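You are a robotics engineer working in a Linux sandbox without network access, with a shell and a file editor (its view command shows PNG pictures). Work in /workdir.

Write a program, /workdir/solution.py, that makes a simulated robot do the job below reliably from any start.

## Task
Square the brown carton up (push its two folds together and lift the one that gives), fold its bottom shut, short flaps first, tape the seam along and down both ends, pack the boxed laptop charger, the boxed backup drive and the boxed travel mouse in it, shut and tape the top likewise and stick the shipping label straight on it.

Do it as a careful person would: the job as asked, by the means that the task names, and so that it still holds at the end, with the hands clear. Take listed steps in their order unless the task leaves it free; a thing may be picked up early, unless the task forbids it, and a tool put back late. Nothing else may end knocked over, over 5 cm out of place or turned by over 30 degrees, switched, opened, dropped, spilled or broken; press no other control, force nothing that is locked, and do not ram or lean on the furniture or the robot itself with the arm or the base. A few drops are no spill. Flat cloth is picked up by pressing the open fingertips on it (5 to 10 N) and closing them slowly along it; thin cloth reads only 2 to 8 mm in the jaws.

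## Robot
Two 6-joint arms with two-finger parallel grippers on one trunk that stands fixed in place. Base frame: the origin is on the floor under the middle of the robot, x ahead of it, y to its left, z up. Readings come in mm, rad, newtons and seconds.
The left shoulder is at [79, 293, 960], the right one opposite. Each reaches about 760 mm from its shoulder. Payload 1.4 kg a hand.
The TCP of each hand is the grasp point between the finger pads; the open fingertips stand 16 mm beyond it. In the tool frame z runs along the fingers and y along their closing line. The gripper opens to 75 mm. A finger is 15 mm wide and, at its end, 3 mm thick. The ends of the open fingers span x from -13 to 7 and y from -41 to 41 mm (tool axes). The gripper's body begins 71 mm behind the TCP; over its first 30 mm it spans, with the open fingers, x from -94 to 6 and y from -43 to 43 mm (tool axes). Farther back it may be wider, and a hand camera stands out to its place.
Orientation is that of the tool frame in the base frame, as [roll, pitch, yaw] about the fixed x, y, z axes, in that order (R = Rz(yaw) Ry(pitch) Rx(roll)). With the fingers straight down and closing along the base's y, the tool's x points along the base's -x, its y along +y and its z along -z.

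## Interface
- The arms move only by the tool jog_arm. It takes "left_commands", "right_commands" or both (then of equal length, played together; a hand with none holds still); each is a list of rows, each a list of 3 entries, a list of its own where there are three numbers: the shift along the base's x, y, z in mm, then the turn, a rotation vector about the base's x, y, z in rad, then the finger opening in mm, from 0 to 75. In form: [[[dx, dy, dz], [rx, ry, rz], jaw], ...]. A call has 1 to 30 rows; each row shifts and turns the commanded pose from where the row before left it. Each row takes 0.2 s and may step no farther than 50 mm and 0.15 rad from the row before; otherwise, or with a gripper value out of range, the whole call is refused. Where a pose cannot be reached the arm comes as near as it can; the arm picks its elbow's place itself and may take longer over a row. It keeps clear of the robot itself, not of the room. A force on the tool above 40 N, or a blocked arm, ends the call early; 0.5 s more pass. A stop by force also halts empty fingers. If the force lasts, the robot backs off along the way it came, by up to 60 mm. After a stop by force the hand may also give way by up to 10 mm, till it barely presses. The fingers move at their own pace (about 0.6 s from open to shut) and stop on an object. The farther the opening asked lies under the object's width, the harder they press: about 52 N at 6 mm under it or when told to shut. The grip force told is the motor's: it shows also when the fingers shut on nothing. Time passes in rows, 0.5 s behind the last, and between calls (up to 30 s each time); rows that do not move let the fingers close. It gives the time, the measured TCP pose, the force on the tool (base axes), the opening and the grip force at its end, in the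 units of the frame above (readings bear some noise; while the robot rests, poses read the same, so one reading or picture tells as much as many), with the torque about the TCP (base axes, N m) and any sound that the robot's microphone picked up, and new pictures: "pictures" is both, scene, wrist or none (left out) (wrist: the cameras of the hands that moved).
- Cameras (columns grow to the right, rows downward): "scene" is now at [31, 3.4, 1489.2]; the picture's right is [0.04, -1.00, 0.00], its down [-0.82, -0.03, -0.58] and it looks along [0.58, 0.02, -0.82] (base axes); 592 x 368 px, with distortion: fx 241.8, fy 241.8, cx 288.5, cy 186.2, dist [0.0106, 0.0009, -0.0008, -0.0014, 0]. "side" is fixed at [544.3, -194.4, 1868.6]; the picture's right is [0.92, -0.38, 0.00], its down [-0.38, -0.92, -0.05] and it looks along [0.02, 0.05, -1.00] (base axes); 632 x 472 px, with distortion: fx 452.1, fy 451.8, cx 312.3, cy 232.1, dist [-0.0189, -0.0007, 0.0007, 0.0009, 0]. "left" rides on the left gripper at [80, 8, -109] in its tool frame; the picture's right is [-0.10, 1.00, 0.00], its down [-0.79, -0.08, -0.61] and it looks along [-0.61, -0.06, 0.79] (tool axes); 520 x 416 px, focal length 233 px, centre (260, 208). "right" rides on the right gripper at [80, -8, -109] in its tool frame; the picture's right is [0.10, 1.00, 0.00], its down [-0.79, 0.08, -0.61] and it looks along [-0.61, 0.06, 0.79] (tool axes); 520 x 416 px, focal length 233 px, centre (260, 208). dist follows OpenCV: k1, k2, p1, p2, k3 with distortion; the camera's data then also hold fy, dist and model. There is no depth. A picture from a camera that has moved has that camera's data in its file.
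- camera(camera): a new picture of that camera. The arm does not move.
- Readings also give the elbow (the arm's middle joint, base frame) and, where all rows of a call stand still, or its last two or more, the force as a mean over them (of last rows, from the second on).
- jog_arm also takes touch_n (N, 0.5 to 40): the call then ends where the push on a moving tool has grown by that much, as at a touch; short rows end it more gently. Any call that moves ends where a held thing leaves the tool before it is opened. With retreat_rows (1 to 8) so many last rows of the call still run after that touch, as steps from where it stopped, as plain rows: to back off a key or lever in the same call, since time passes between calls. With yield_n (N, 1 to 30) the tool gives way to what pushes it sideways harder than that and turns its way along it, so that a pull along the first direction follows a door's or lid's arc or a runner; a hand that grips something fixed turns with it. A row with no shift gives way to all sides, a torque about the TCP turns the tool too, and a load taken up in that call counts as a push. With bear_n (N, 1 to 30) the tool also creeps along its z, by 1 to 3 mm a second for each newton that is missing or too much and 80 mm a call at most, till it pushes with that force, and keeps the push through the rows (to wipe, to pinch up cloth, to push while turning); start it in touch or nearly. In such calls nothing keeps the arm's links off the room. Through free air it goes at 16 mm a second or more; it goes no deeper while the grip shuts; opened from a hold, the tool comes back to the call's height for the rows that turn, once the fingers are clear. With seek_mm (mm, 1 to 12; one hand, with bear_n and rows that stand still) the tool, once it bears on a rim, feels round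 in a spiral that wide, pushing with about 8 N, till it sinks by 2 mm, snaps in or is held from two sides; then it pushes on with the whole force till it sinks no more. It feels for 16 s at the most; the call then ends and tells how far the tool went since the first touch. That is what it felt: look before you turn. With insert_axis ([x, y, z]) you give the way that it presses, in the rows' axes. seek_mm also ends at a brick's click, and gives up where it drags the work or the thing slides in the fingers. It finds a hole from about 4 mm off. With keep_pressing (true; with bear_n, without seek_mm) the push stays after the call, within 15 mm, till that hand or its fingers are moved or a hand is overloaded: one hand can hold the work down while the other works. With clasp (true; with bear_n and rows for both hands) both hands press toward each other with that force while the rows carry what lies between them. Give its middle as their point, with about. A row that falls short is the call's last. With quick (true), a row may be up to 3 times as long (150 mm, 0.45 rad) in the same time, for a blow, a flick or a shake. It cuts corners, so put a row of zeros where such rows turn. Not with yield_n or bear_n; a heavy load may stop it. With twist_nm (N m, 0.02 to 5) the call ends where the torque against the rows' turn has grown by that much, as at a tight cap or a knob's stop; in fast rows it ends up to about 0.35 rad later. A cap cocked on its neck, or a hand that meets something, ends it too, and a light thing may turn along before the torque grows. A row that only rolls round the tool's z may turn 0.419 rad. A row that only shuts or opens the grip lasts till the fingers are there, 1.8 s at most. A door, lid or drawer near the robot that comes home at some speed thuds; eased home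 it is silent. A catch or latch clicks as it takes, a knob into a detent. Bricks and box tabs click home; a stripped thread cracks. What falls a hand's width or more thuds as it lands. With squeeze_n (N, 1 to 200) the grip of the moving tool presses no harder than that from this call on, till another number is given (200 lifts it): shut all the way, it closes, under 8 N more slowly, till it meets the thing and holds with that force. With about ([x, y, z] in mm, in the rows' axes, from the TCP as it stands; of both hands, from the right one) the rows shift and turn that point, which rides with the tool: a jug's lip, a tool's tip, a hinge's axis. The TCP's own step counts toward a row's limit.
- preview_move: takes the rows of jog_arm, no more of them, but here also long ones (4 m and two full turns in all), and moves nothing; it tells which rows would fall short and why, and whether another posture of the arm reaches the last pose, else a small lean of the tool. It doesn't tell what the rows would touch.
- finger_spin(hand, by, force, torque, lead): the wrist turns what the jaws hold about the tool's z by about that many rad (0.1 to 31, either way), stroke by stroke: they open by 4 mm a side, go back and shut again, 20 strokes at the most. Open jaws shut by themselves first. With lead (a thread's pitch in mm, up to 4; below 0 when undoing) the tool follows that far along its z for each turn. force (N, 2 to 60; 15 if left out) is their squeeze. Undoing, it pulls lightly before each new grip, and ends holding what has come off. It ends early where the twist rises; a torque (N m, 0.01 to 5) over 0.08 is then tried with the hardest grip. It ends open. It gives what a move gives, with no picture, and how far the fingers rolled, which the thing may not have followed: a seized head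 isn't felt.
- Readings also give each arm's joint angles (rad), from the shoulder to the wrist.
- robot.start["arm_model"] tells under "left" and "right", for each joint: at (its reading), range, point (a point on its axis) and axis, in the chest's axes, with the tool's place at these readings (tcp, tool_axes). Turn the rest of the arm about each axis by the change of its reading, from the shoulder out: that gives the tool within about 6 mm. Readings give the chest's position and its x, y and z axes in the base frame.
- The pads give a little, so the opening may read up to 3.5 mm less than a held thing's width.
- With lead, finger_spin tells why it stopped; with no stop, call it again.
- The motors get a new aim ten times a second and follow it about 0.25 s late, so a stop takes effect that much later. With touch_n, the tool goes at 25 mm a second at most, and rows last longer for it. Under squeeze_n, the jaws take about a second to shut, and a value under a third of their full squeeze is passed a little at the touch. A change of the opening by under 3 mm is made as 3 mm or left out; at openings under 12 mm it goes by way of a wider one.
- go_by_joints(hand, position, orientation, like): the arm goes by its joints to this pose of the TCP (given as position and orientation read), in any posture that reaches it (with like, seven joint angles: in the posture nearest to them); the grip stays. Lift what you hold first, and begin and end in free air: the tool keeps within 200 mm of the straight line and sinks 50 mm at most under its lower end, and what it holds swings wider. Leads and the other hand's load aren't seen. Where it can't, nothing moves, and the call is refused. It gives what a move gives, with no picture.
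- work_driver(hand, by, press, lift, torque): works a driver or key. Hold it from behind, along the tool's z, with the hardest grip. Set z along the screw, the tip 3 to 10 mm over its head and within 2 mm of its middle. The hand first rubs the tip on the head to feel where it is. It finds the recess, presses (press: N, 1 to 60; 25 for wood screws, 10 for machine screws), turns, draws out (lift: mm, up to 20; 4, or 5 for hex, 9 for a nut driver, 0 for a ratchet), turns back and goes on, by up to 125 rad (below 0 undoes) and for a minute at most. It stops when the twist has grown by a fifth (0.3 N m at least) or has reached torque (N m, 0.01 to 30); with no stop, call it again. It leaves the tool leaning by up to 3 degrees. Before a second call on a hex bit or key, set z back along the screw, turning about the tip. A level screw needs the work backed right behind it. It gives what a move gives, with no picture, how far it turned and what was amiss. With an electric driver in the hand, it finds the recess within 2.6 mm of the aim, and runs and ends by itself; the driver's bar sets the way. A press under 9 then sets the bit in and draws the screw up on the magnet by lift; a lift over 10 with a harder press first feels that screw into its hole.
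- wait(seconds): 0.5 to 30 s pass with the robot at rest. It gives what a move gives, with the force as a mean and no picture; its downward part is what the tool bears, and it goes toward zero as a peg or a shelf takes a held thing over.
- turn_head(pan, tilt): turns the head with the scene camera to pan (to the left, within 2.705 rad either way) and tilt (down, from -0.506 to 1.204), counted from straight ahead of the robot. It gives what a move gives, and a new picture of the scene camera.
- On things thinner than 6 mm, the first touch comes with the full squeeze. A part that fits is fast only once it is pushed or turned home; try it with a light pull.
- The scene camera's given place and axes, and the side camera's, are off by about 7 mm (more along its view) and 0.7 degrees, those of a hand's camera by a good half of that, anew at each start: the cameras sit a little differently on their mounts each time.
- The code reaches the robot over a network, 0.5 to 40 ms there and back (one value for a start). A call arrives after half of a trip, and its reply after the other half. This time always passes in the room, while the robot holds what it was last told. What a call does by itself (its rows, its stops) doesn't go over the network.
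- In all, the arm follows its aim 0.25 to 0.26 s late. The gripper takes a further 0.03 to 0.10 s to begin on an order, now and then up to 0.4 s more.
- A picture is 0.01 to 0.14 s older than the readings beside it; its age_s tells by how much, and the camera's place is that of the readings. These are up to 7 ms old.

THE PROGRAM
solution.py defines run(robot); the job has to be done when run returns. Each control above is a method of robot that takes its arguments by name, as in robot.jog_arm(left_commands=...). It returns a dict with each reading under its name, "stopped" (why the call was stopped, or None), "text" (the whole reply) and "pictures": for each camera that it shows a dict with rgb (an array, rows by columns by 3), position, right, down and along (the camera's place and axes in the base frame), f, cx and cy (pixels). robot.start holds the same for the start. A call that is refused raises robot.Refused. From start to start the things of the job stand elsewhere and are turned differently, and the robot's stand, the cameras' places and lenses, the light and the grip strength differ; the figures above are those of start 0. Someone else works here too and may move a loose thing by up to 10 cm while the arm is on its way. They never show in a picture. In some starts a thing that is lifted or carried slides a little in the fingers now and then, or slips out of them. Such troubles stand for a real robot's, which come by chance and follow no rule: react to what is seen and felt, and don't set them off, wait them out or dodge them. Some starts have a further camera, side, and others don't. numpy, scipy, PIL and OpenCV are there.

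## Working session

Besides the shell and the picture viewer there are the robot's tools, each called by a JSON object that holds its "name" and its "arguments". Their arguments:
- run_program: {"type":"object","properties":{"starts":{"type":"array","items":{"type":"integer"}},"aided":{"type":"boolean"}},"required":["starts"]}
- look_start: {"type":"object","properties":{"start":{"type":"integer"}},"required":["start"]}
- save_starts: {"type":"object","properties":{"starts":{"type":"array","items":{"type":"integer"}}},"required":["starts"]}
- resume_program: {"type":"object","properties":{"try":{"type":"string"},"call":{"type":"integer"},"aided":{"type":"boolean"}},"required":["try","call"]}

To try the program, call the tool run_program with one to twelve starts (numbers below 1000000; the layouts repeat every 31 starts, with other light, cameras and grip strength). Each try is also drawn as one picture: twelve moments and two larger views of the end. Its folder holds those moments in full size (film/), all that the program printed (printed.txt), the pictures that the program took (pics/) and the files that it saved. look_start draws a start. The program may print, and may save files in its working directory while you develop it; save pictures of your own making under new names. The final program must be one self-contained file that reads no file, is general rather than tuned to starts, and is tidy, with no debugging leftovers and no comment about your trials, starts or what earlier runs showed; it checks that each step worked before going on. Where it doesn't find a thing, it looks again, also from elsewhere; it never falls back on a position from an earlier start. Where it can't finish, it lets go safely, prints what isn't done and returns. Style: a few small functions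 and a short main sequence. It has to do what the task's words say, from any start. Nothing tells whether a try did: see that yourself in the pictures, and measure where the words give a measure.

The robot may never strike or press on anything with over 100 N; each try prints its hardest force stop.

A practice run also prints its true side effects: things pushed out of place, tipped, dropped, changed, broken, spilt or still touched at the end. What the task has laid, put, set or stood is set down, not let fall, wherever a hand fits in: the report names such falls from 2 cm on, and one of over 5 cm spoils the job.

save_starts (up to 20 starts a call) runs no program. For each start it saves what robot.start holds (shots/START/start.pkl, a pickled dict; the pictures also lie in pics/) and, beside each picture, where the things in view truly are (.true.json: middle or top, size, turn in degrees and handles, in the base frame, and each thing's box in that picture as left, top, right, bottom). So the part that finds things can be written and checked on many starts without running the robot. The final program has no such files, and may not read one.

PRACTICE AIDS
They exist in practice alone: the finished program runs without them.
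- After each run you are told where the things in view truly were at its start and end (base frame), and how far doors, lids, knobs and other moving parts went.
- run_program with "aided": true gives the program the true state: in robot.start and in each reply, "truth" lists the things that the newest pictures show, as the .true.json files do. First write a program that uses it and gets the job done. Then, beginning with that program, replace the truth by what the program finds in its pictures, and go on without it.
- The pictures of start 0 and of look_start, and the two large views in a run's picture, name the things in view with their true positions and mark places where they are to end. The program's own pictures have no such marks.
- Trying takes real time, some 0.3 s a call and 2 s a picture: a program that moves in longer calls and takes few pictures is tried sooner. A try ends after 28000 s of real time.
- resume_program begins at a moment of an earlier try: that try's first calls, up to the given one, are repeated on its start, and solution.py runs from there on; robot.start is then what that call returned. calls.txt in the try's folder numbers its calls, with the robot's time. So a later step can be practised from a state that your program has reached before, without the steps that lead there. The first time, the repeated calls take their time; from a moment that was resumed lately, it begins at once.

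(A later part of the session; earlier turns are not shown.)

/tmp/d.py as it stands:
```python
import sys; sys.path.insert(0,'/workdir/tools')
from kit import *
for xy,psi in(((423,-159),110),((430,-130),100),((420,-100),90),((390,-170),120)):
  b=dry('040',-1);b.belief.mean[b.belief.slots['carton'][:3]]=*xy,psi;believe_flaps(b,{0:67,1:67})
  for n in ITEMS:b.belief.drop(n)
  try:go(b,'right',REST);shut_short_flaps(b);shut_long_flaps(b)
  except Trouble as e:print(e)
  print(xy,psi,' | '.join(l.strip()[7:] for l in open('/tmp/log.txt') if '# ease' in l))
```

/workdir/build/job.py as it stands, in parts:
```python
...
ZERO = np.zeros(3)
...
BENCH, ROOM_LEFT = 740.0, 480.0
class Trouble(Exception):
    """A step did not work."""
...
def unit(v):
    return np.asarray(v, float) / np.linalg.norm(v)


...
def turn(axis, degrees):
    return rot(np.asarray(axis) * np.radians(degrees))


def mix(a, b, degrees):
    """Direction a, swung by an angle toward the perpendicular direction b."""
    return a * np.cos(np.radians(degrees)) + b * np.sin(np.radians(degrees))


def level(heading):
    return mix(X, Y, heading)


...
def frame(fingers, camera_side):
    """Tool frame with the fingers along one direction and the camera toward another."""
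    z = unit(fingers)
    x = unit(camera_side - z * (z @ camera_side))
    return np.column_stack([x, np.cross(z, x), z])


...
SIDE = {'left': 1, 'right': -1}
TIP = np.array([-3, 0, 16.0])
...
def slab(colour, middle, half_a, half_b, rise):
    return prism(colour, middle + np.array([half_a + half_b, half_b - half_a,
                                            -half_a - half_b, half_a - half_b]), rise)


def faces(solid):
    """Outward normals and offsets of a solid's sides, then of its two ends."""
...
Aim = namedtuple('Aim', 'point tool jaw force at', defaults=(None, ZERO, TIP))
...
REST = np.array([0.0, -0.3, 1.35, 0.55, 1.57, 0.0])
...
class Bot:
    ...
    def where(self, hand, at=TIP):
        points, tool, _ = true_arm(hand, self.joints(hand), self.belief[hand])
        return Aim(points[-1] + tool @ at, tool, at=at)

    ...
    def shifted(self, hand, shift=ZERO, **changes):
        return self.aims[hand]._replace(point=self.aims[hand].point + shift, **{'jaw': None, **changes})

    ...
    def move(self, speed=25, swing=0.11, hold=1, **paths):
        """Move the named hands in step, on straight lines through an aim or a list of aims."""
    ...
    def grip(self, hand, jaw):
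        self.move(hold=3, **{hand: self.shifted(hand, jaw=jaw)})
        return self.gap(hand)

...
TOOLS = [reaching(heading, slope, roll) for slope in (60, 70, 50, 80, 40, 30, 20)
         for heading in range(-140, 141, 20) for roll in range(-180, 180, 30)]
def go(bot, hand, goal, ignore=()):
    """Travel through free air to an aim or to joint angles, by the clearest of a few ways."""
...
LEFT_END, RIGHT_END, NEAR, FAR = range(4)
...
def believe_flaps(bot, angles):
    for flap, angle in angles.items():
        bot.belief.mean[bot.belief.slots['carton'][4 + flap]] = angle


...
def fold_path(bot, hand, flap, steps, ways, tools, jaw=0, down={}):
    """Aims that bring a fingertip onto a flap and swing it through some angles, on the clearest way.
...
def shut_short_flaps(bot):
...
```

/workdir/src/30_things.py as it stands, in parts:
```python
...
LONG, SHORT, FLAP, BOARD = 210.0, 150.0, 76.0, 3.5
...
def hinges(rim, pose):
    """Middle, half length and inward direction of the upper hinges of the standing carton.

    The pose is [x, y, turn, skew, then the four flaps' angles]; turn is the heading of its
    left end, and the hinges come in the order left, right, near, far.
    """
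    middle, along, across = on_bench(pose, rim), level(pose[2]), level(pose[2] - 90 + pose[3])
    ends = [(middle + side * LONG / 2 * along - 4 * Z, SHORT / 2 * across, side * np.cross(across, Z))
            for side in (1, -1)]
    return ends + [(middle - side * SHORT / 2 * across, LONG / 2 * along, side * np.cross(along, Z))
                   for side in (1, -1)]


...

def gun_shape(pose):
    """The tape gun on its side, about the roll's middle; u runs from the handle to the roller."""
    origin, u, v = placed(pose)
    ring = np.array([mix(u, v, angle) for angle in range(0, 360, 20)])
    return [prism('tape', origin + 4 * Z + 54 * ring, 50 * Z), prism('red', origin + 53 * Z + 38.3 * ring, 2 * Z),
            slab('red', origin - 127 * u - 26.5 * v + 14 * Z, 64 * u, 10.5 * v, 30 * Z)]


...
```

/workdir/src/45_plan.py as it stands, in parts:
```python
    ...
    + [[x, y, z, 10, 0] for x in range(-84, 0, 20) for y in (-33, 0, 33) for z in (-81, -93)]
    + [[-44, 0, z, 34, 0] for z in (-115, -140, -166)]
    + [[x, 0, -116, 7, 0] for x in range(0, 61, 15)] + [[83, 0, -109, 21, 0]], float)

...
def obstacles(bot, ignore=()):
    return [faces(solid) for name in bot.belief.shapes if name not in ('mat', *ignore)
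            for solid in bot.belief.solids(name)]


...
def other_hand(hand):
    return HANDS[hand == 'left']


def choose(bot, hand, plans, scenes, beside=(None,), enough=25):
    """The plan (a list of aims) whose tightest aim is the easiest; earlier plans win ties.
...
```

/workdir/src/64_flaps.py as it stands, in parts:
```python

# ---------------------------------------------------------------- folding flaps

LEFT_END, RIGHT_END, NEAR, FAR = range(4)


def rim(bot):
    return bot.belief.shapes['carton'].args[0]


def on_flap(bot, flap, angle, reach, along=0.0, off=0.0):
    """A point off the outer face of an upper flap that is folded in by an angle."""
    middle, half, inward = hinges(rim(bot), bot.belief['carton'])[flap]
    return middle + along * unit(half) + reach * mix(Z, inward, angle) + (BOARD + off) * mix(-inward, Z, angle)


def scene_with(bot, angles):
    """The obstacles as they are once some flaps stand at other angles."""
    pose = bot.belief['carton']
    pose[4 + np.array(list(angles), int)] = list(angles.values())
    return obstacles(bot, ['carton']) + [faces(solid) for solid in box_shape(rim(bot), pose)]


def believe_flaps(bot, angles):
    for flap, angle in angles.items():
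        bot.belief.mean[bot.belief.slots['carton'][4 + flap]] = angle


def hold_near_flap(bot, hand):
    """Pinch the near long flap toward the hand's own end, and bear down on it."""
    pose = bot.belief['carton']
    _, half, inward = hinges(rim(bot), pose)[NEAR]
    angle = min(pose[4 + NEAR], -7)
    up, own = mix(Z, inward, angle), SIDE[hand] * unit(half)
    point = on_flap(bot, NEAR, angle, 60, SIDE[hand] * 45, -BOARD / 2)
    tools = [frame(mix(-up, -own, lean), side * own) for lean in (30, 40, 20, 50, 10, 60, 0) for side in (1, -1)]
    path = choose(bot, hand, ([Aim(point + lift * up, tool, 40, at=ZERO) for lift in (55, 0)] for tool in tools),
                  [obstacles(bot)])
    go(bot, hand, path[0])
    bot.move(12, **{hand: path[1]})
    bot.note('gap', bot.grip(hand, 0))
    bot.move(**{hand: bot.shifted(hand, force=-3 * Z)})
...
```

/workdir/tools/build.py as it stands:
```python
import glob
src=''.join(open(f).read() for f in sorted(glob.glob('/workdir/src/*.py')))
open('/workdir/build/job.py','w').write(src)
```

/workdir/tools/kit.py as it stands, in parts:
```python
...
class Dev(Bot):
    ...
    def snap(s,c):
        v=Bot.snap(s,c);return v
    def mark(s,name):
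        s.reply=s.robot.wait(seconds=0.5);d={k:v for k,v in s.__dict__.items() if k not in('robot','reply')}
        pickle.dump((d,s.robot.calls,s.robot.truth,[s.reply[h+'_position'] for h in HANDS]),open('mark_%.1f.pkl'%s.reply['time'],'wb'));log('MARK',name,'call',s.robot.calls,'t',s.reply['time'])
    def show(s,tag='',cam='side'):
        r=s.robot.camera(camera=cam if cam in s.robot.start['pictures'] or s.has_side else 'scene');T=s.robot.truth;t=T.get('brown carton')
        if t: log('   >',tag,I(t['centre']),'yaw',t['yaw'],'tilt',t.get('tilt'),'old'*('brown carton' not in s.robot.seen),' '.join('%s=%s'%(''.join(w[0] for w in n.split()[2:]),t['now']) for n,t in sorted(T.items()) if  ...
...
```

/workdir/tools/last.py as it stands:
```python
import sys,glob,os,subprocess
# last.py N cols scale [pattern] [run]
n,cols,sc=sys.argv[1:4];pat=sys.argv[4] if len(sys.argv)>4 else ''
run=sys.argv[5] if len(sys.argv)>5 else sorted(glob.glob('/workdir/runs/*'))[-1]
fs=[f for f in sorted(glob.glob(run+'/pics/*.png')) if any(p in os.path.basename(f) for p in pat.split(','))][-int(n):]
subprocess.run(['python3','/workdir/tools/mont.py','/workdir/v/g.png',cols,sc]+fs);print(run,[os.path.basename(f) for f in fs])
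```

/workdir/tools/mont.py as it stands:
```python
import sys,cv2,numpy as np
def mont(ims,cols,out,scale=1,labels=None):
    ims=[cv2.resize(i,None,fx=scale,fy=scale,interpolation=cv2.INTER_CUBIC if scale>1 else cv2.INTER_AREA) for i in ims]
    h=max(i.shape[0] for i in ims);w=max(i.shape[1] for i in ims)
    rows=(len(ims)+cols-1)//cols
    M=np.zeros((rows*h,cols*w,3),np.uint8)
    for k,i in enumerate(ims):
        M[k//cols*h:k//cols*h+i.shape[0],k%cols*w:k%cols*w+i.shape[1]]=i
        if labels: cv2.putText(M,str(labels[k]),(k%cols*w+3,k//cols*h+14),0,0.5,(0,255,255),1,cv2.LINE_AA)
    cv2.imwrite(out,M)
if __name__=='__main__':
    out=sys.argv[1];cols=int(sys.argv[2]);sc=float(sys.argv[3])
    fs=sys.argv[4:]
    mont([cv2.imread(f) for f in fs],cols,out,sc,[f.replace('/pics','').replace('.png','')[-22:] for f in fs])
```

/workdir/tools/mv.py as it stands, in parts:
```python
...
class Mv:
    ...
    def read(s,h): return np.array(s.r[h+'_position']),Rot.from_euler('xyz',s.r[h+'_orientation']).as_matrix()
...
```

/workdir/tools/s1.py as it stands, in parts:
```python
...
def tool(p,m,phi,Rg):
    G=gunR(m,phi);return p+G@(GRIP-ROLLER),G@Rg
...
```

{"name": "resume_program", "arguments": {"try": "040_start1", "call": 167, "aided": true}}

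```text
start 1: the program ran to its end; ended at 398 s after 29 calls; force stops 0; side effects: carton back is still touched; carton left bottom is still touched; carton back bottom is still touched; picture: runs/041_start1/film.png
truly, at the start (base frame, mm): brown carton middle [450.0, -115.0, 742.0], turned -90.0 degrees; boxed laptop charger middle [350.0, 186.0, 757.0], turned 62.0 degrees; brown carton inside top [410.0, -115.0, 818.0], turned -90.0 degrees; boxed backup drive middle [489.0, 132.0, 752.0], turned -122.0 degrees; boxed travel mouse middle [402.0, 323.0, 758.0], turned 32.0 degrees; shipping label middle [614.0, 120.0, 815.0], turned -90.0 degrees; brown carton left bottom flap middle [370.0, -85.0, 748.0], turned to 0.0 degrees (shut 90.0, open 0.0); brown carton front bottom flap middle [366.0, -115.0, 742.0], turned to 0.0 degrees (shut 90.0, open 0.0); brown carton left wall middle [450.0, -85.0, 748.0], turned to 2.0 degrees (shut 90.0, open 0.0); brown carton back bottom flap middle [366.0, -265.0, 751.0], turned to 0.0 degrees (shut 90.0, open 0.0); brown carton back wall middle [450.0, -265.0, 751.0], turned to 178.0 degrees (shut 90.0, open 0.0); brown carton left top flap middle [530.0, -85.0, 748.0], turned to 0.0 degrees (shut 90.0, open 0.0); brown carton front top flap middle [534.0, -115.0, 742.0], turned to 0.0 degrees (shut 90.0, open 0.0); brown carton back top flap middle [534.0, -265.0, 751.0], turned to 0.0 degrees (shut 90.0, open 0.0); label feeder middle [640.0, 120.0, 777.0], turned -90.0 degrees
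truly, at the end (base frame, mm): brown carton middle [317.0, -216.0, 861.0], turned -66.0 degrees; boxed laptop charger middle [350.0, 186.0, 757.0], turned 62.0 degrees; brown carton inside top [387.0, -184.0, 901.0], turned -66.0 degrees; boxed backup drive middle [489.0, 132.0, 752.0], turned -122.0 degrees; boxed travel mouse middle [402.0, 323.0, 758.0], turned 32.0 degrees; shipping label middle [614.0, 120.0, 815.0], turned -90.0 degrees; brown carton left bottom flap middle [359.0, -123.0, 896.0], turned to 100.4 degrees (shut 90.0, open 0.0); brown carton left wall middle [344.0, -89.0, 861.0], turned to 88.0 degrees (shut 90.0, open 0.0); brown carton back bottom flap middle [458.0, -157.0, 945.0], turned to 2.3 degrees (shut 90.0, open 0.0); brown carton back wall middle [459.0, -157.0, 861.0], turned to 92.0 degrees (shut 90.0, open 0.0); brown carton left top flap middle [344.0, -89.0, 782.0], turned to 0.2 degrees (shut 90.0, open 0.0); brown carton front bottom flap middle [325.0, -212.0, 944.0], turned to 13.2 degrees (shut 90.0, open 0.0); brown carton back top flap middle [460.0, -156.0, 778.0], turned to -2.1 degrees (shut 90.0, open 0.0); brown carton right bottom flap middle [418.0, -250.0, 916.0], turned to 70.7 degrees (shut 90.0, open 0.0); brown carton front top flap middle [319.0, -215.0, 778.0], turned to 2.7 degrees (shut 90.0, open 0.0); brown carton right wall middle [432.0, -283.0, 861.0], turned to 88.0 degrees (shut 90.0, open 0.0)
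truly, parts that move: brown carton left bottom flap turns from 90 (shut) to 0 (open) degrees: 0 at the start, 0 to 129.8 on the way, 100.4 at the end; brown carton front bottom flap turns from 90 (shut) to 0 (open) degrees: 0 at the start, -6.2 to 28.4 on the way, 13.2 at the end; brown carton left wall turns from 90 (shut) to 0 (open) degrees: 2 at the start, 2 to 93 on the way, 88 at the end; brown carton back bottom flap turns from 90 (shut) to 0 (open) degrees: 0 at the start, 0 to 3.9 on the way, 2.3 at the end; brown carton back wall turns from 90 (shut) to 0 (open) degrees: 178 at the start, 87 to 178 on the way, 92 at the end; brown carton left top flap turns from 90 (shut) to 0 (open) degrees: 0 at the start, 0 to 0.2 on the way, 0.2 at the end; brown carton front top flap turns from 90 (shut) to 0 (open) degrees: 0 at the start, -1 to 2.8 on the way, 2.7 at the end; brown carton back top flap turns from 90 (shut) to 0 (open) degrees: 0 at the start, -2.1 to 3.7 on the way, -2.1 at the end
```

```bash
cd /workdir && tools/lg 70 | grep -vE "^go:|let_go|watch|hold_n"
```

```text
 # ease left 19 (-40, 40, -60)
fold:1085 356 l [402 -114 907] e [-1 -1 6] [0 0 -1] F [0 1 3] g0 
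 > 0 [350 -181 861] yaw -71 tilt 90 lbf=92.2 lw=87.4 rbf=67.6 
 # ease right 17 (20, 70, 0)
fold:1085 362 r [438 -196 904] e [-6 -3 1] [-1 1 0] F [0 -1 2] g74 
 > 1 [350 -180 861] yaw -71 tilt 90 lbf=91.9 lw=87.4 rbf=91.1 
withdraw:1092 364 l [373 -91 964] e [-2 -2 0] [0 0 -1] F [2 -1 0] g0 
 > covered [351 -180 861] yaw -71 tilt 90 lbf=91.9 lw=87.4 rbf=91.2 
 # ease left 25 (-60, 60, -60)
fold:1085 372 l [359 -92 964] e [-4 -5 15] [-2 1 0] F [-3 4 9] g0 
 > 2 [360 -177 861] yaw -73 tilt 90 btf=3.7 fbf=26.3 lbf=91.1 lw=88.6 rbf=90.3 
withdraw:1092 374 r [428 -199 975] e [0 0 -5] [0 0 0] F [0 0 0] g74 
 > right away [361 -177 861] yaw -73 tilt 90 btf=3.6 fbf=27.4 lbf=85.7 lw=89 rbf=82.1 
 # ease right 25 (-60, 60, -30)
fold:1085 380 r [425 -237 914] e [-5 0 2] [0 0 0] F [0 0 5] g0 
 > 2 [348 -179 861] yaw -83 tilt 90 fbf=26 lbf=85.5 lw=89 rbf=82.7 
shut_long:1121 381 r [426 -236 912] e [-4 2 0] [0 0 0] F [1 2 12] g0 
withdraw:1092 383 l [351 -70 1022] e [0 -6 -1] [0 0 0] F [-1 0 -2] g0 
 > near down [347 -180 861] yaw -83 tilt 90 fbf=28.4 lbf=85.6 lw=89.1 rbf=84.2 
 # ease left 8 (-70, 40, 0)
fold:1085 390 l [441 -96 924] e [16 3 13] [0 -4 1] F [3 3 3] g50 
 > 3 [324 -214 861] yaw -69 tilt 90 bbf=3.9 fbf=15 ftf=1.9 lbf=77.7 lw=90.4 rbf=89.6 
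shut_long:1127 391 l [436 -93 914] e [10 6 2] [1 -3 2] F [3 0 6] g50 
withdraw:1092 393 r [414 -215 980] e [-3 1 -5] [0 0 1] F [0 0 0] g0 
 > shut [317 -216 861] yaw -66 tilt 90 bbf=2.3 btf=-2.1 fbf=13.2 ftf=2.7 lbf=100.2 lw=88 rbf=70.7 
MARK shut call 196 t 398.0
```

```bash
cd /workdir && python3 - <<'E'
import cv2,glob,numpy as np
fs=sorted(glob.glob('/workdir/runs/041_start1/pics/*side.png'));print([f[-12:] for f in fs[-9:]])
im=[cv2.resize(cv2.imread(f)[40:280,230:500],None,fx=1.7,fy=1.7,interpolation=cv2.INTER_CUBIC) for f in fs[-7:-4]]
cv2.imwrite('/workdir/v/g.png',np.hstack(im))
E
ls runs/041_start1/film
```

```text
['208_side.png', '211_side.png', '213_side.png', '217_side.png', '220_side.png', '223_side.png', '226_side.png', '229_side.png', '234_side.png']
00_249s.png
01_264s.png
02_281s.png
03_281s.png
04_296s.png
05_313s.png
06_333s.png
07_354s.png
08_374s.png
09_374s.png
10_397s.png
11_398s.png
```

View /workdir/v/g.png

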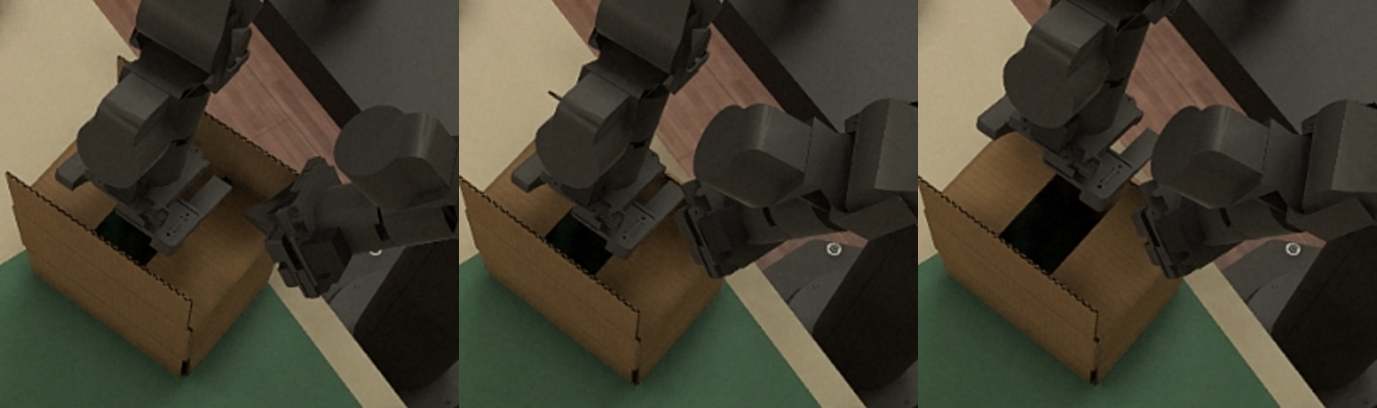

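```bash
cd /workdir && python3 - <<'E'
import cv2,glob,numpy as np
a=cv2.imread('/workdir/runs/041_start1/film/08_374s.png');print(a.shape)
b=cv2.imread('/workdir/runs/041_start1/film/11_398s.png')
h,w=a.shape[:2]
cv2.imwrite('/workdir/v/g.png',np.hstack([cv2.resize(x[int(h*.15):int(h*.65),int(w*.35):int(w*.8)],None,fx=2.4,fy=2.4,interpolation=cv2.INTER_CUBIC) for x in(a,b)]))
E
```

```text
(400, 640, 3)
```

View /workdir/v/g.png

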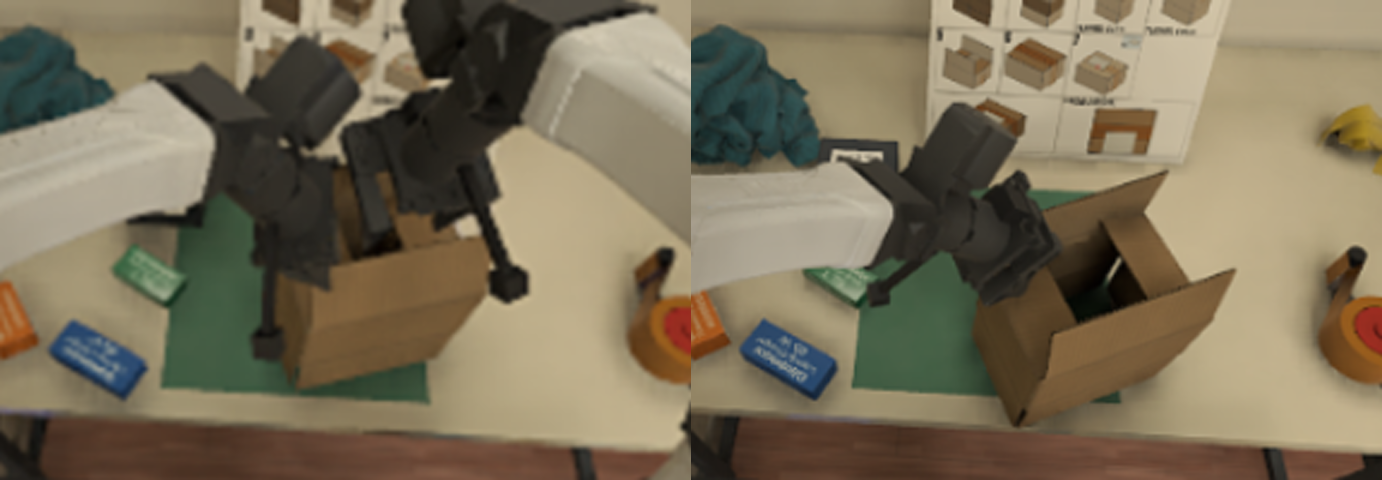

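```bash
cd /workdir && cat > solution.py <<'E'
import sys; sys.path.insert(0,'/workdir/tools')
from kit import *
@guard
def run(b):
    believe_flaps(b,{0:67,1:67});go(b,'right',REST)
    shut_short_flaps(b);b.mark('covered')
    path=fold_path(b,'left',NEAR,(10,20,30,40,50,60),[(66,40)],[t for t in TOOLS if t[2,2]>-.55])
    go(b,'left',path[0])
    for a in path[1:]:
        b.move(12,left=a,right=b.shifted('right'));b.show()
    b.snap('left');b.snap('right');b.snap('scene')
E
```

```text
(no output)
```

{"name": "resume_program", "arguments": {"try": "040_start1", "call": 167, "aided": true}}

```text
start 1: the program ran to its end; ended at 381 s after 31 calls; force stops 0; side effects: carton left bottom is still touched; carton right bottom is still touched; carton front bottom is still touched; picture: runs/042_start1/film.png
truly, at the start (base frame, mm): brown carton middle [450.0, -115.0, 742.0], turned -90.0 degrees; boxed laptop charger middle [350.0, 186.0, 757.0], turned 62.0 degrees; brown carton inside top [410.0, -115.0, 818.0], turned -90.0 degrees; boxed backup drive middle [489.0, 132.0, 752.0], turned -122.0 degrees; boxed travel mouse middle [402.0, 323.0, 758.0], turned 32.0 degrees; shipping label middle [614.0, 120.0, 815.0], turned -90.0 degrees; brown carton left bottom flap middle [370.0, -85.0, 748.0], turned to 0.0 degrees (shut 90.0, open 0.0); brown carton front bottom flap middle [366.0, -115.0, 742.0], turned to 0.0 degrees (shut 90.0, open 0.0); brown carton left wall middle [450.0, -85.0, 748.0], turned to 2.0 degrees (shut 90.0, open 0.0); brown carton back bottom flap middle [366.0, -265.0, 751.0], turned to 0.0 degrees (shut 90.0, open 0.0); brown carton back wall middle [450.0, -265.0, 751.0], turned to 178.0 degrees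 (shut 90.0, open 0.0); brown carton left top flap middle [530.0, -85.0, 748.0], turned to 0.0 degrees (shut 90.0, open 0.0); brown carton front top flap middle [534.0, -115.0, 742.0], turned to 0.0 degrees (shut 90.0, open 0.0); brown carton back top flap middle [534.0, -265.0, 751.0], turned to 0.0 degrees (shut 90.0, open 0.0); label feeder middle [640.0, 120.0, 777.0], turned -90.0 degrees
truly, at the end (base frame, mm): brown carton middle [388.0, -153.0, 861.0], turned -85.0 degrees; boxed laptop charger middle [350.0, 186.0, 757.0], turned 62.0 degrees; brown carton inside top [465.0, -147.0, 901.0], turned -85.0 degrees; boxed backup drive middle [489.0, 132.0, 752.0], turned -122.0 degrees; boxed travel mouse middle [402.0, 323.0, 758.0], turned 32.0 degrees; shipping label middle [614.0, 120.0, 815.0], turned -90.0 degrees; brown carton front bottom flap middle [387.0, -153.0, 945.0], turned to -1.2 degrees (shut 90.0, open 0.0); brown carton right bottom flap middle [472.0, -218.0, 904.0], turned to 88.7 degrees (shut 90.0, open 0.0); brown carton left bottom flap middle [458.0, -81.0, 904.0], turned to 89.4 degrees (shut 90.0, open 0.0); brown carton back bottom flap middle [542.0, -147.0, 945.0], turned to 0.2 degrees (shut 90.0, open 0.0); brown carton back wall middle [542.0, -147.0, 861.0], turned to 92.6 degrees (shut 90.0, open 0.0); brown carton right wall middle [474.0, -256.0, 861.0], turned to 87.4 degrees (shut 90.0, open 0.0); brown carton left wall middle [457.0, -43.0, 861.0], turned to 87.4 degrees (shut 90.0, open 0.0); brown carton front top flap middle [388.0, -153.0, 778.0], turned to -0.1 degrees (shut 90.0, open 0.0); brown carton back top flap middle [541.0, -147.0, 778.0], turned to 1.6 degrees (shut 90.0, open 0.0); brown carton left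 top flap middle [457.0, -43.0, 782.0], turned to 0.2 degrees (shut 90.0, open 0.0)
truly, parts that move: brown carton left bottom flap turns from 90 (shut) to 0 (open) degrees: 0 at the start, 0 to 92.6 on the way, 89.4 at the end; brown carton front bottom flap turns from 90 (shut) to 0 (open) degrees: 0 at the start, -1.2 to 4.7 on the way, -1.2 at the end; brown carton left wall turns from 90 (shut) to 0 (open) degrees: 2 at the start, 2 to 87.5 on the way, 87.4 at the end; brown carton back bottom flap turns from 90 (shut) to 0 (open) degrees: 0 at the start, 0 to 0.2 on the way, 0.2 at the end; brown carton back wall turns from 90 (shut) to 0 (open) degrees: 178 at the start, 92.5 to 178 on the way, 92.6 at the end; brown carton left top flap turns from 90 (shut) to 0 (open) degrees: 0 at the start, 0 to 0.2 on the way, 0.2 at the end; brown carton front top flap turns from 90 (shut) to 0 (open) degrees: 0 at the start, -0.1 to 0.1 on the way, -0.1 at the end; brown carton back top flap turns from 90 (shut) to 0 (open) degrees: 0 at the start, 0 to 1.7 on the way, 1.6 at the end
```

```bash
cd /workdir && tools/lg 70 | grep -vE "^go:|let_go|watch|hold_n" | tail -28; python3 tools/last.py 3 3 0.85
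```

```text
withdraw:1092 364 l [373 -90 963] e [-1 -1 -1] [0 0 -1] F [2 -2 0] g0 
 > covered [350 -181 861] yaw -71 tilt 90 lbf=92.2 lw=87.4 rbf=91.4 
MARK covered call 177 t 365.0
 # ease left 8 (-40, 20, 90)
run:10 373 l [311 -152 971] e [-2 0 -1] [0 1 0] F [0 -1 1] g0 
run:10 373 r [439 -196 904] e [-6 -3 1] [-1 0 0] F [-1 -2 3] g74 
 > [351 -181 861] yaw -71 tilt 90 lbf=92.6 lw=87.4 rbf=91.7 
run:10 374 l [332 -144 970] e [0 2 -3] [0 0 1] F [1 -2 1] g0 
run:10 374 r [440 -196 904] e [-4 -2 1] [-1 0 0] F [-1 -1 2] g74 
 > [352 -179 861] yaw -71 tilt 90 lbf=92.4 lw=87.4 rbf=91.6 
run:10 376 l [341 -142 970] e [-3 -1 -3] [0 0 0] F [0 0 0] g0 
run:10 376 r [444 -194 905] e [0 0 2] [0 -1 0] F [1 -1 1] g74 
 > [357 -174 861] yaw -73 tilt 90 fbf=2.3 lbf=91.6 lw=87.4 rbf=91.1 
run:10 377 l [351 -138 971] e [-4 -1 0] [0 0 0] F [-2 0 1] g0 
run:10 377 r [447 -192 906] e [3 1 3] [0 -1 0] F [-1 0 1] g74 
 > [362 -168 861] yaw -76 tilt 90 btf=1.7 fbf=3.8 lbf=91 lw=87.4 rbf=90.6 
run:10 378 l [362 -136 967] e [-4 -3 1] [0 0 0] F [-2 -1 1] g0 
run:10 378 r [449 -191 906] e [5 2 3] [1 -2 0] F [0 1 0] g74 
 > [368 -162 861] yaw -80 tilt 90 btf=1.7 fbf=4.7 lbf=90.7 lw=87.5 rbf=90.3 
run:10 378 l [370 -132 960] e [-4 -1 -1] [0 1 0] F [-3 0 0] g0 
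run:10 378 r [449 -191 905] e [5 2 2] [1 -2 0] F [0 0 2] g74 
 > [375 -156 861] yaw -83 tilt 90 btf=1.6 fbf=4.6 lbf=90.5 lw=87.5 rbf=90.2 
run:10 380 l [377 -132 951] e [-6 -5 -2] [0 1 -1] F [-4 0 1] g0 
run:10 380 r [453 -190 906] e [9 3 3] [1 -3 0] F [3 0 1] g74 
 > [382 -153 861] yaw -85 tilt 90 btf=1.6 fbf=1.6 lbf=89.9 lw=87.5 rbf=89.5 
run:10 380 l [380 -131 941] e [-9 -6 -2] [0 2 -2] F [-4 0 0] g0 
run:10 380 r [456 -190 907] e [12 4 4] [1 -3 0] F [2 0 0] g74 
 > [388 -153 861] yaw -85 tilt 90 btf=1.6 lbf=89.5 lw=87.4 rbf=88.7 
/workdir/runs/042_start1 ['234_left.png', '235_right.png', '236_scene.png']
```

View /workdir/v/g.png

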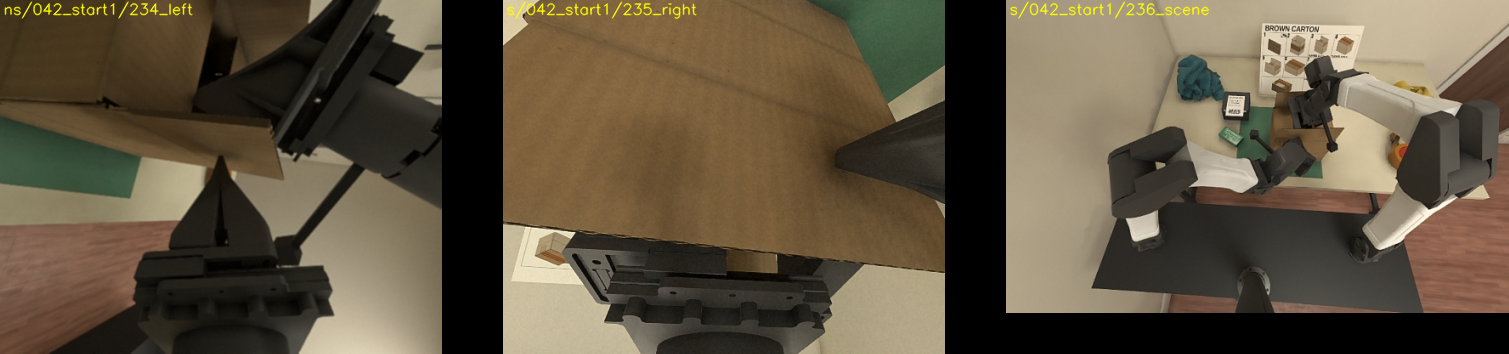

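```bash
cd /workdir && python3 - <<'E'
s=open('src/30_things.py').read()
a=s.index("    ends = [(middle + side * LONG / 2");b=s.index("def gun_shape")
s=s[:a]+'''    ends = [(middle + side * (LONG + BOARD) / 2 * along - 4 * Z, SHORT / 2 * across, side * np.cross(across, Z))
            for side in (1, -1)]
    return ends + [(middle - side * (SHORT + BOARD) / 2 * across, LONG / 2 * along, side * np.cross(along, Z))
                   for side in (1, -1)]


def box_shape(rim, pose):
    solids = []
    for (middle, half, inward), angle in zip(hinges(rim, pose), pose[4:]):
        drop, flap = (middle[2] - BENCH) / 2 * Z, FLAP / 2 * mix(Z, inward, angle)
        skin = BOARD * mix(-inward, Z, angle)
        solids.append(slab('card', middle - drop + BOARD / 2 * inward, half, drop, -BOARD * inward))
        solids.append(slab('card', middle + flap - skin / 2, half - 3 * unit(half), flap, skin))
    return solids


'''+s[b:]
open('src/30_things.py','w').write(s)
s=open('src/45_plan.py').read()
s=s.replace("""    + [[-44, 0, z, 34, 0] for z in (-115, -140, -166)]
    + [[x, 0, -116, 7, 0] for x in range(0, 61, 15)] + [[83, 0, -109, 21, 0]], float)""","""    + [[x, y, -88, 10, 0] for x in (-84, -60) for y in (-58, 58)]
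    + [[-44, 0, z, 34, 0] for z in (-115, -140, -166)]
    + [[x, 0, -116, 7, 0] for x in range(0, 61, 15)] + [[83, 0, -109, 19, 0]], float)""")
open('src/45_plan.py','w').write(s)
open('src/64_flaps.py','w').write('''

# ---------------------------------------------------------------- folding flaps

LEFT_END, RIGHT_END, NEAR, FAR = range(4)


def rim(bot):
    return bot.belief.shapes['carton'].args[0]


def hinge(bot, flap):
    return hinges(rim(bot), bot.belief['carton'])[flap]


def on_flap(bot, flap, angle, reach, along, off):
    """A point off the middle plane of an upper flap that is folded in by an angle."""
    middle, half, inward = hinge(bot, flap)
    return middle + along * unit(half) + reach * mix(Z, inward, angle) + off * mix(-inward, Z, angle)


def scene_with(bot, angles):
    """The obstacles as they are once some flaps stand at other angles."""
    pose = bot.belief['carton']
    pose[4 + np.array(list(angles), int)] = list(angles.values())
    return obstacles(bot, ['carton']) + [faces(solid) for solid in box_shape(rim(bot), pose)]


def believe_flaps(bot, angles):
    for flap, angle in angles.items():
        bot.belief.mean[bot.belief.slots['carton'][4 + flap]] = angle


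def believe_square(bot):
    """The carton has been pushed square about its near wall."""
    middle = hinge(bot, NEAR)[0] + (SHORT + BOARD) / 2 * hinge(bot, NEAR)[2]
    bot.belief.mean[bot.belief.slots['carton'][[0, 1, 3]]] = *middle[:2], 0


def pinch_flap(bot, hand, flap, angles=(), places=(60, 45, 80)):
    """Pinch a long flap toward the hand's own end, bear down, and swing it through some angles."""
    _, half, inward = hinge(bot, flap)
    own, now = SIDE[hand] * unit(half), bot.belief['carton'][4 + flap]
    angles = [now, now, *angles]

    def path(lean, side, place):
        return [Aim(on_flap(bot, flap, angle, 60 if k else 115, SIDE[hand] * place, 0),
                    frame(-mix(mix(Z, inward, angle), own, lean), side * own), 30, at=ZERO)
                for k, angle in enumerate(angles)]
    aims = choose(bot, hand, (path(lean, side, place) for place in places for lean in (40, 30, 50, 20, 60, 10, 70, 0)
                              for side in (1, -1)),
                  [scene_with(bot, {flap: angle}) for angle in angles], [bot.where(other_hand(hand))])
    go(bot, hand, aims[0])
    bot.move(12, **{hand: aims[1]})
    if not 0.7 < bot.grip(hand, 0) < 8:
        raise Trouble('the flap is not in the fingers')
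    bot.move(10, **{hand: [aim._replace(jaw=None, force=-3 * Z) for aim in aims[1:]]})
    believe_flaps(bot, {flap: angles[-1]})
    bot.show('pinched')


def withdraw(bot, hand, jaw=None):
    """Ease off, open the jaws if told, and draw the hand back."""
    if jaw:
        bot.move(hold=3, **{hand: bot.shifted(hand, force=ZERO, jaw=jaw)})
    lift = 8 if jaw else 30
    bot.move(15, **{hand: bot.shifted(hand, lift * Z - 60 * bot.aims[hand].tool[:, 2], force=ZERO)})


def press_flap(bot, hand, flap, angles, ways, tools, jaw=0, spare={}):
    """Swing a flap through some angles with a fingertip, by the clearest of the tools and ways.

    A way is the reach from the hinge and the place along it. With open jaws the flap stands
    between the fingers, and the outer finger pushes it. spare are other flaps' angles to keep clear of.
    """
    inward, now = hinge(bot, flap)[2], bot.belief['carton'][4 + flap]

    def path(tool, way):
        tip = TIP - jaw / 2 * Y * np.sign(inward @ tool[:, 1])
        points = [on_flap(bot, flap, angle, *way, off) for angle, off in [(now, 25), (now, 4)] + [(a, 2) for a in angles]]
        return [Aim(point, tool, jaw, at=tip) for point in [points[0] + 45 * Z] + points]
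    scenes = [scene_with(bot, {flap: angle}) for angle in [now] * 3 + list(angles)]
    scenes[-1] = scene_with(bot, {flap: angles[-1], **spare})
    aims = choose(bot, hand, (path(tool, way) for tool in tools for way in ways), scenes, [bot.where(other_hand(hand))])
    go(bot, hand, aims[0])
    bot.move(12, **{hand: aims[1:]})
    believe_flaps(bot, {flap: min(angles[-1], 90)})
    bot.show(flap)
    return aims


def straddling(closing, slopes, twists=(0,)):
    """Tool frames whose jaws close along a level direction."""
    ahead = np.cross(closing, Z)
    return [frame(fingers, side * np.cross(turn(Z, twist) @ closing, fingers)) for twist in twists for slope in slopes
            for fingers in [turn(Z, twist) @ mix(ahead, -Z, slope)] for side in (1, -1)]


def shut_short_flaps(bot):
    along = level(bot.belief['carton'][2])
    press_flap(bot, 'left', LEFT_END, (75, 96), [(55, s) for s in (-57, -40, 0)], [t for t in TOOLS if t[2, 2] > -0.7])
    press_flap(bot, 'right', RIGHT_END, (75, 95), [(66, s) for s in (-25, -30, -20)],
               straddling(along, (70, 75, 65, 80), (0, -10)), 75, {FAR: 50})
    withdraw(bot, 'left')
    bot.show('covered')


def shut_long_flaps(bot):
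    along = level(bot.belief['carton'][2])
    pinch_flap(bot, 'left', FAR, (15, 30, 48))
    withdraw(bot, 'right')
    bot.show('right away')
    aims = press_flap(bot, 'right', FAR, (48,), [(55, s) for s in (-40, -60)], TOOLS)
    withdraw(bot, 'left', 22)
    place = (aims[-1].point - hinge(bot, FAR)[0]) @ along
    bot.move(12, right=[aims[-1]._replace(point=on_flap(bot, FAR, angle, 55, place, 2), force=-force * Z)
                        for angle, force in ((70, 2), (90, 4), (90, 12))])
    believe_flaps(bot, {FAR: 90})
    bot.show('far down')
    press_flap(bot, 'left', NEAR, (25, 50, 70, 90), [(55, s) for s in (50, 65)],
               straddling(np.cross(along, Z), (50, 40, 60, 30), (0, 10, 20)), 45)
    bot.move(left=bot.shifted('left', force=-10 * Z))
    withdraw(bot, 'right')
    go(bot, 'right', REST)
    bot.show('shut')
''')
E
python3 tools/build.py; time python3 /tmp/d.py
```

```text
the flap is not in the fingers
(423, -159) 110 left 19 (-80, 40, -90) | right 6 (20, 65, 0) | left 10 (-70, 20, 0)
the flap is not in the fingers
(430, -130) 100 left 25 (-80, 40, -90) | right 14 (10, 75, 0) | left 10 (-80, 20, 0)
the flap is not in the fingers
(420, -100) 90 left 19 (-100, 40, -90) | right 6 (0, 65, 0) | left 10 (-90, 20, 0)
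the flap is not in the fingers
(390, -170) 120 left 25 (-60, 40, -90) | right 14 (30, 75, 0) | left 10 (-60, 20, 0)
real	0m7.019s
user	0m7.039s
sys	0m0.064s
```

```bash
cd /workdir && sed -i 's/^    gap=0$/    gap=2.5/' tools/kit.py && time python3 /tmp/d.py; cat > solution.py <<'E'
import sys; sys.path.insert(0,'/workdir/tools')
from kit import *
@guard
def run(b):
    believe_flaps(b,{0:67,1:67});go(b,'right',REST)
    shut_short_flaps(b);shut_long_flaps(b);b.mark('shut')
E
```

```text
the left hand finds no room
(423, -159) 110 left 19 (-80, 40, -90) | right 6 (20, 65, 0) | left 10 (-70, 20, 0) | right 24 (-20, 70, -120) | left -4 (-70, 30, 0)
(430, -130) 100 left 25 (-80, 40, -90) | right 14 (10, 75, 0) | left 10 (-80, 20, 0) | right 20 (60, 70, 120) | left 18 (-70, 40, 0)
(420, -100) 90 left 19 (-100, 40, -90) | right 6 (0, 65, 0) | left 10 (-90, 20, 0) | right 25 (80, 60, -30) | left 18 (-80, 40, 0)
the left hand finds no room
(390, -170) 120 left 25 (-60, 40, -90) | right 14 (30, 75, 0) | left 10 (-60, 20, 0) | right 23 (-20, 70, -120) | left -62 (-40, 30, 0)
real	0m13.725s
user	0m13.847s
sys	0m0.035s
```

{"name": "resume_program", "arguments": {"try": "040_start1", "call": 167, "aided": true}}

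```text
start 1: the program ran to its end; ended at 408 s after 33 calls; force stops 0; side effects: carton left bottom is still touched; carton front bottom is still touched; picture: runs/043_start1/film.png
truly, at the start (base frame, mm): brown carton middle [450.0, -115.0, 742.0], turned -90.0 degrees; boxed laptop charger middle [350.0, 186.0, 757.0], turned 62.0 degrees; brown carton inside top [410.0, -115.0, 818.0], turned -90.0 degrees; boxed backup drive middle [489.0, 132.0, 752.0], turned -122.0 degrees; boxed travel mouse middle [402.0, 323.0, 758.0], turned 32.0 degrees; shipping label middle [614.0, 120.0, 815.0], turned -90.0 degrees; brown carton left bottom flap middle [370.0, -85.0, 748.0], turned to 0.0 degrees (shut 90.0, open 0.0); brown carton front bottom flap middle [366.0, -115.0, 742.0], turned to 0.0 degrees (shut 90.0, open 0.0); brown carton left wall middle [450.0, -85.0, 748.0], turned to 2.0 degrees (shut 90.0, open 0.0); brown carton back bottom flap middle [366.0, -265.0, 751.0], turned to 0.0 degrees (shut 90.0, open 0.0); brown carton back wall middle [450.0, -265.0, 751.0], turned to 178.0 degrees (shut 90.0, open 0.0); brown carton left top flap middle [530.0, -85.0, 748.0], turned to 0.0 degrees (shut 90.0, open 0.0); brown carton front top flap middle [534.0, -115.0, 742.0], turned to 0.0 degrees (shut 90.0, open 0.0); brown carton back top flap middle [534.0, -265.0, 751.0], turned to 0.0 degrees (shut 90.0, open 0.0); label feeder middle [640.0, 120.0, 777.0], turned -90.0 degrees
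truly, at the end (base frame, mm): brown carton middle [300.0, -134.0, 862.0], turned -102.0 degrees; boxed laptop charger middle [350.0, 186.0, 757.0], turned 62.0 degrees; brown carton inside top [375.0, -150.0, 902.0], turned -102.0 degrees; boxed backup drive middle [489.0, 132.0, 752.0], turned -122.0 degrees; boxed travel mouse middle [402.0, 323.0, 758.0], turned 32.0 degrees; shipping label middle [614.0, 120.0, 815.0], turned -90.0 degrees; brown carton left bottom flap middle [392.0, -77.0, 883.0], turned to 122.2 degrees (shut 90.0, open 0.0); brown carton left wall middle [399.0, -45.0, 861.0], turned to 90.7 degrees (shut 90.0, open 0.0); brown carton back bottom flap middle [433.0, -160.0, 942.0], turned to 28.9 degrees (shut 90.0, open 0.0); brown carton front bottom flap middle [300.0, -133.0, 946.0], turned to -1.2 degrees (shut 90.0, open 0.0); brown carton back wall middle [451.0, -165.0, 862.0], turned to 89.3 degrees (shut 90.0, open 0.0); brown carton left top flap middle [398.0, -46.0, 781.0], turned to 0.2 degrees (shut 90.0, open 0.0); brown carton right bottom flap middle [360.0, -216.0, 910.0], turned to 82.9 degrees (shut 90.0, open 0.0); brown carton front top flap middle [301.0, -135.0, 779.0], turned to 1.6 degrees (shut 90.0, open 0.0); brown carton back top flap middle [450.0, -166.0, 779.0], turned to 0.3 degrees (shut 90.0, open 0.0); brown carton right wall middle [352.0, -254.0, 864.0], turned to 90.7 degrees (shut 90.0, open 0.0)
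truly, parts that move: brown carton left bottom flap turns from 90 (shut) to 0 (open) degrees: 0 at the start, 0 to 122.2 on the way, 122.2 at the end; brown carton front bottom flap turns from 90 (shut) to 0 (open) degrees: 0 at the start, -9.7 to 0.4 on the way, -1.2 at the end; brown carton left wall turns from 90 (shut) to 0 (open) degrees: 2 at the start, 2 to 90.7 on the way, 90.7 at the end; brown carton back bottom flap turns from 90 (shut) to 0 (open) degrees: 0 at the start, 0 to 57.2 on the way, 28.9 at the end; brown carton back wall turns from 90 (shut) to 0 (open) degrees: 178 at the start, 89.3 to 178 on the way, 89.3 at the end; brown carton left top flap turns from 90 (shut) to 0 (open) degrees: 0 at the start, 0 to 0.2 on the way, 0.2 at the end; brown carton front top flap turns from 90 (shut) to 0 (open) degrees: 0 at the start, -1 to 1.6 on the way, 1.6 at the end; brown carton back top flap turns from 90 (shut) to 0 (open) degrees: 0 at the start, -0.2 to 13.5 on the way, 0.3 at the end
```

```bash
cd /workdir && tools/lg 70 | grep -vE "^go:|let_go|watch|hold_n"
```

```text
 # ease left 19 (-80, 40, -90)
press_fla:1092 357 l [347 -128 904] e [-2 0 5] [0 0 0] F [0 1 3] g0 
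 > 0 [349 -178 861] yaw -71 tilt 90 lbf=92.1 lw=87.5 rbf=67.6 
 # ease right 6 (20, 65, 0)
press_fla:1092 362 r [409 -205 901] e [-7 -1 2] [-1 1 1] F [-1 -1 3] g74 
 > 1 [350 -178 861] yaw -71 tilt 90 lbf=95.7 lw=87.4 rbf=95.6 
withdraw:1073 364 l [343 -84 965] e [2 -1 -3] [0 0 1] F [0 0 -1] g0 
 > covered [350 -178 861] yaw -71 tilt 90 lbf=95.6 lw=87.4 rbf=95.6 
 # ease left 10 (-70, 20, 0)
pinch_fla:1060 371 l [468 -61 969] e [-2 0 2] [0 1 0] F [0 0 1] g30 
pinch_fla:1061 372 l [470 -60 969] e [1 1 2] [0 0 0] F [0 1 1] g2 
pinch_fla:1063 375 l [426 -75 949] e [-1 1 2] [-1 0 0] F [2 -2 5] g2 
 > pinched [349 -178 861] yaw -70 tilt 90 bbf=47.2 lbf=95.5 lw=87.6 rbf=95.5 
withdraw:1073 377 r [391 -211 980] e [-2 1 -3] [0 0 1] F [0 -1 -1] g74 
 > right away [349 -178 862] yaw -70 tilt 90 bbf=47.3 lbf=84.5 lw=87.5 rbf=88.6 
 # ease right 24 (-20, 70, -120)
press_fla:1092 385 r [480 -207 946] e [0 0 1] [0 -1 0] F [2 2 2] g0 
 > 3 [349 -178 861] yaw -70 tilt 90 bbf=47.7 lbf=84.6 lw=87.5 rbf=88.6 
withdraw:1071 386 l [425 -75 947] e [-3 1 -1] [0 0 0] F [0 1 1] g22 
withdraw:1073 388 l [393 -32 972] e [-1 -3 3] [-1 0 0] F [1 -1 -1] g21 
shut_long:1122 390 r [459 -209 909] e [-6 3 0] [2 0 0] F [0 -6 23] g0 
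 > far down [285 -179 861] yaw -77 tilt 90 bbf=30 btf=3.6 lbf=79.8 lw=87.3 rbf=88.3 
 # ease left 2 (-70, 30, 0)
press_fla:1092 398 l [367 -113 926] e [-12 -11 17] [-3 1 -3] F [-8 5 13] g43 
 > 2 [311 -143 861] yaw -98 tilt 91 bbf=56.2 btf=13.4 fbf=-7.1 lbf=85.8 lw=87.4 rbf=88.8 
shut_long:1128 400 l [367 -109 916] e [-12 -7 7] [-2 -1 -4] F [-5 -1 14] g43 
withdraw:1073 402 r [443 -202 990] e [-3 3 -5] [0 0 1] F [0 0 -1] g0 
 > shut [300 -134 862] yaw -102 tilt 90 bbf=28.9 ftf=1.6 lbf=122 lw=90.7 rbf=82.9 
MARK shut call 200 t 408.1
```

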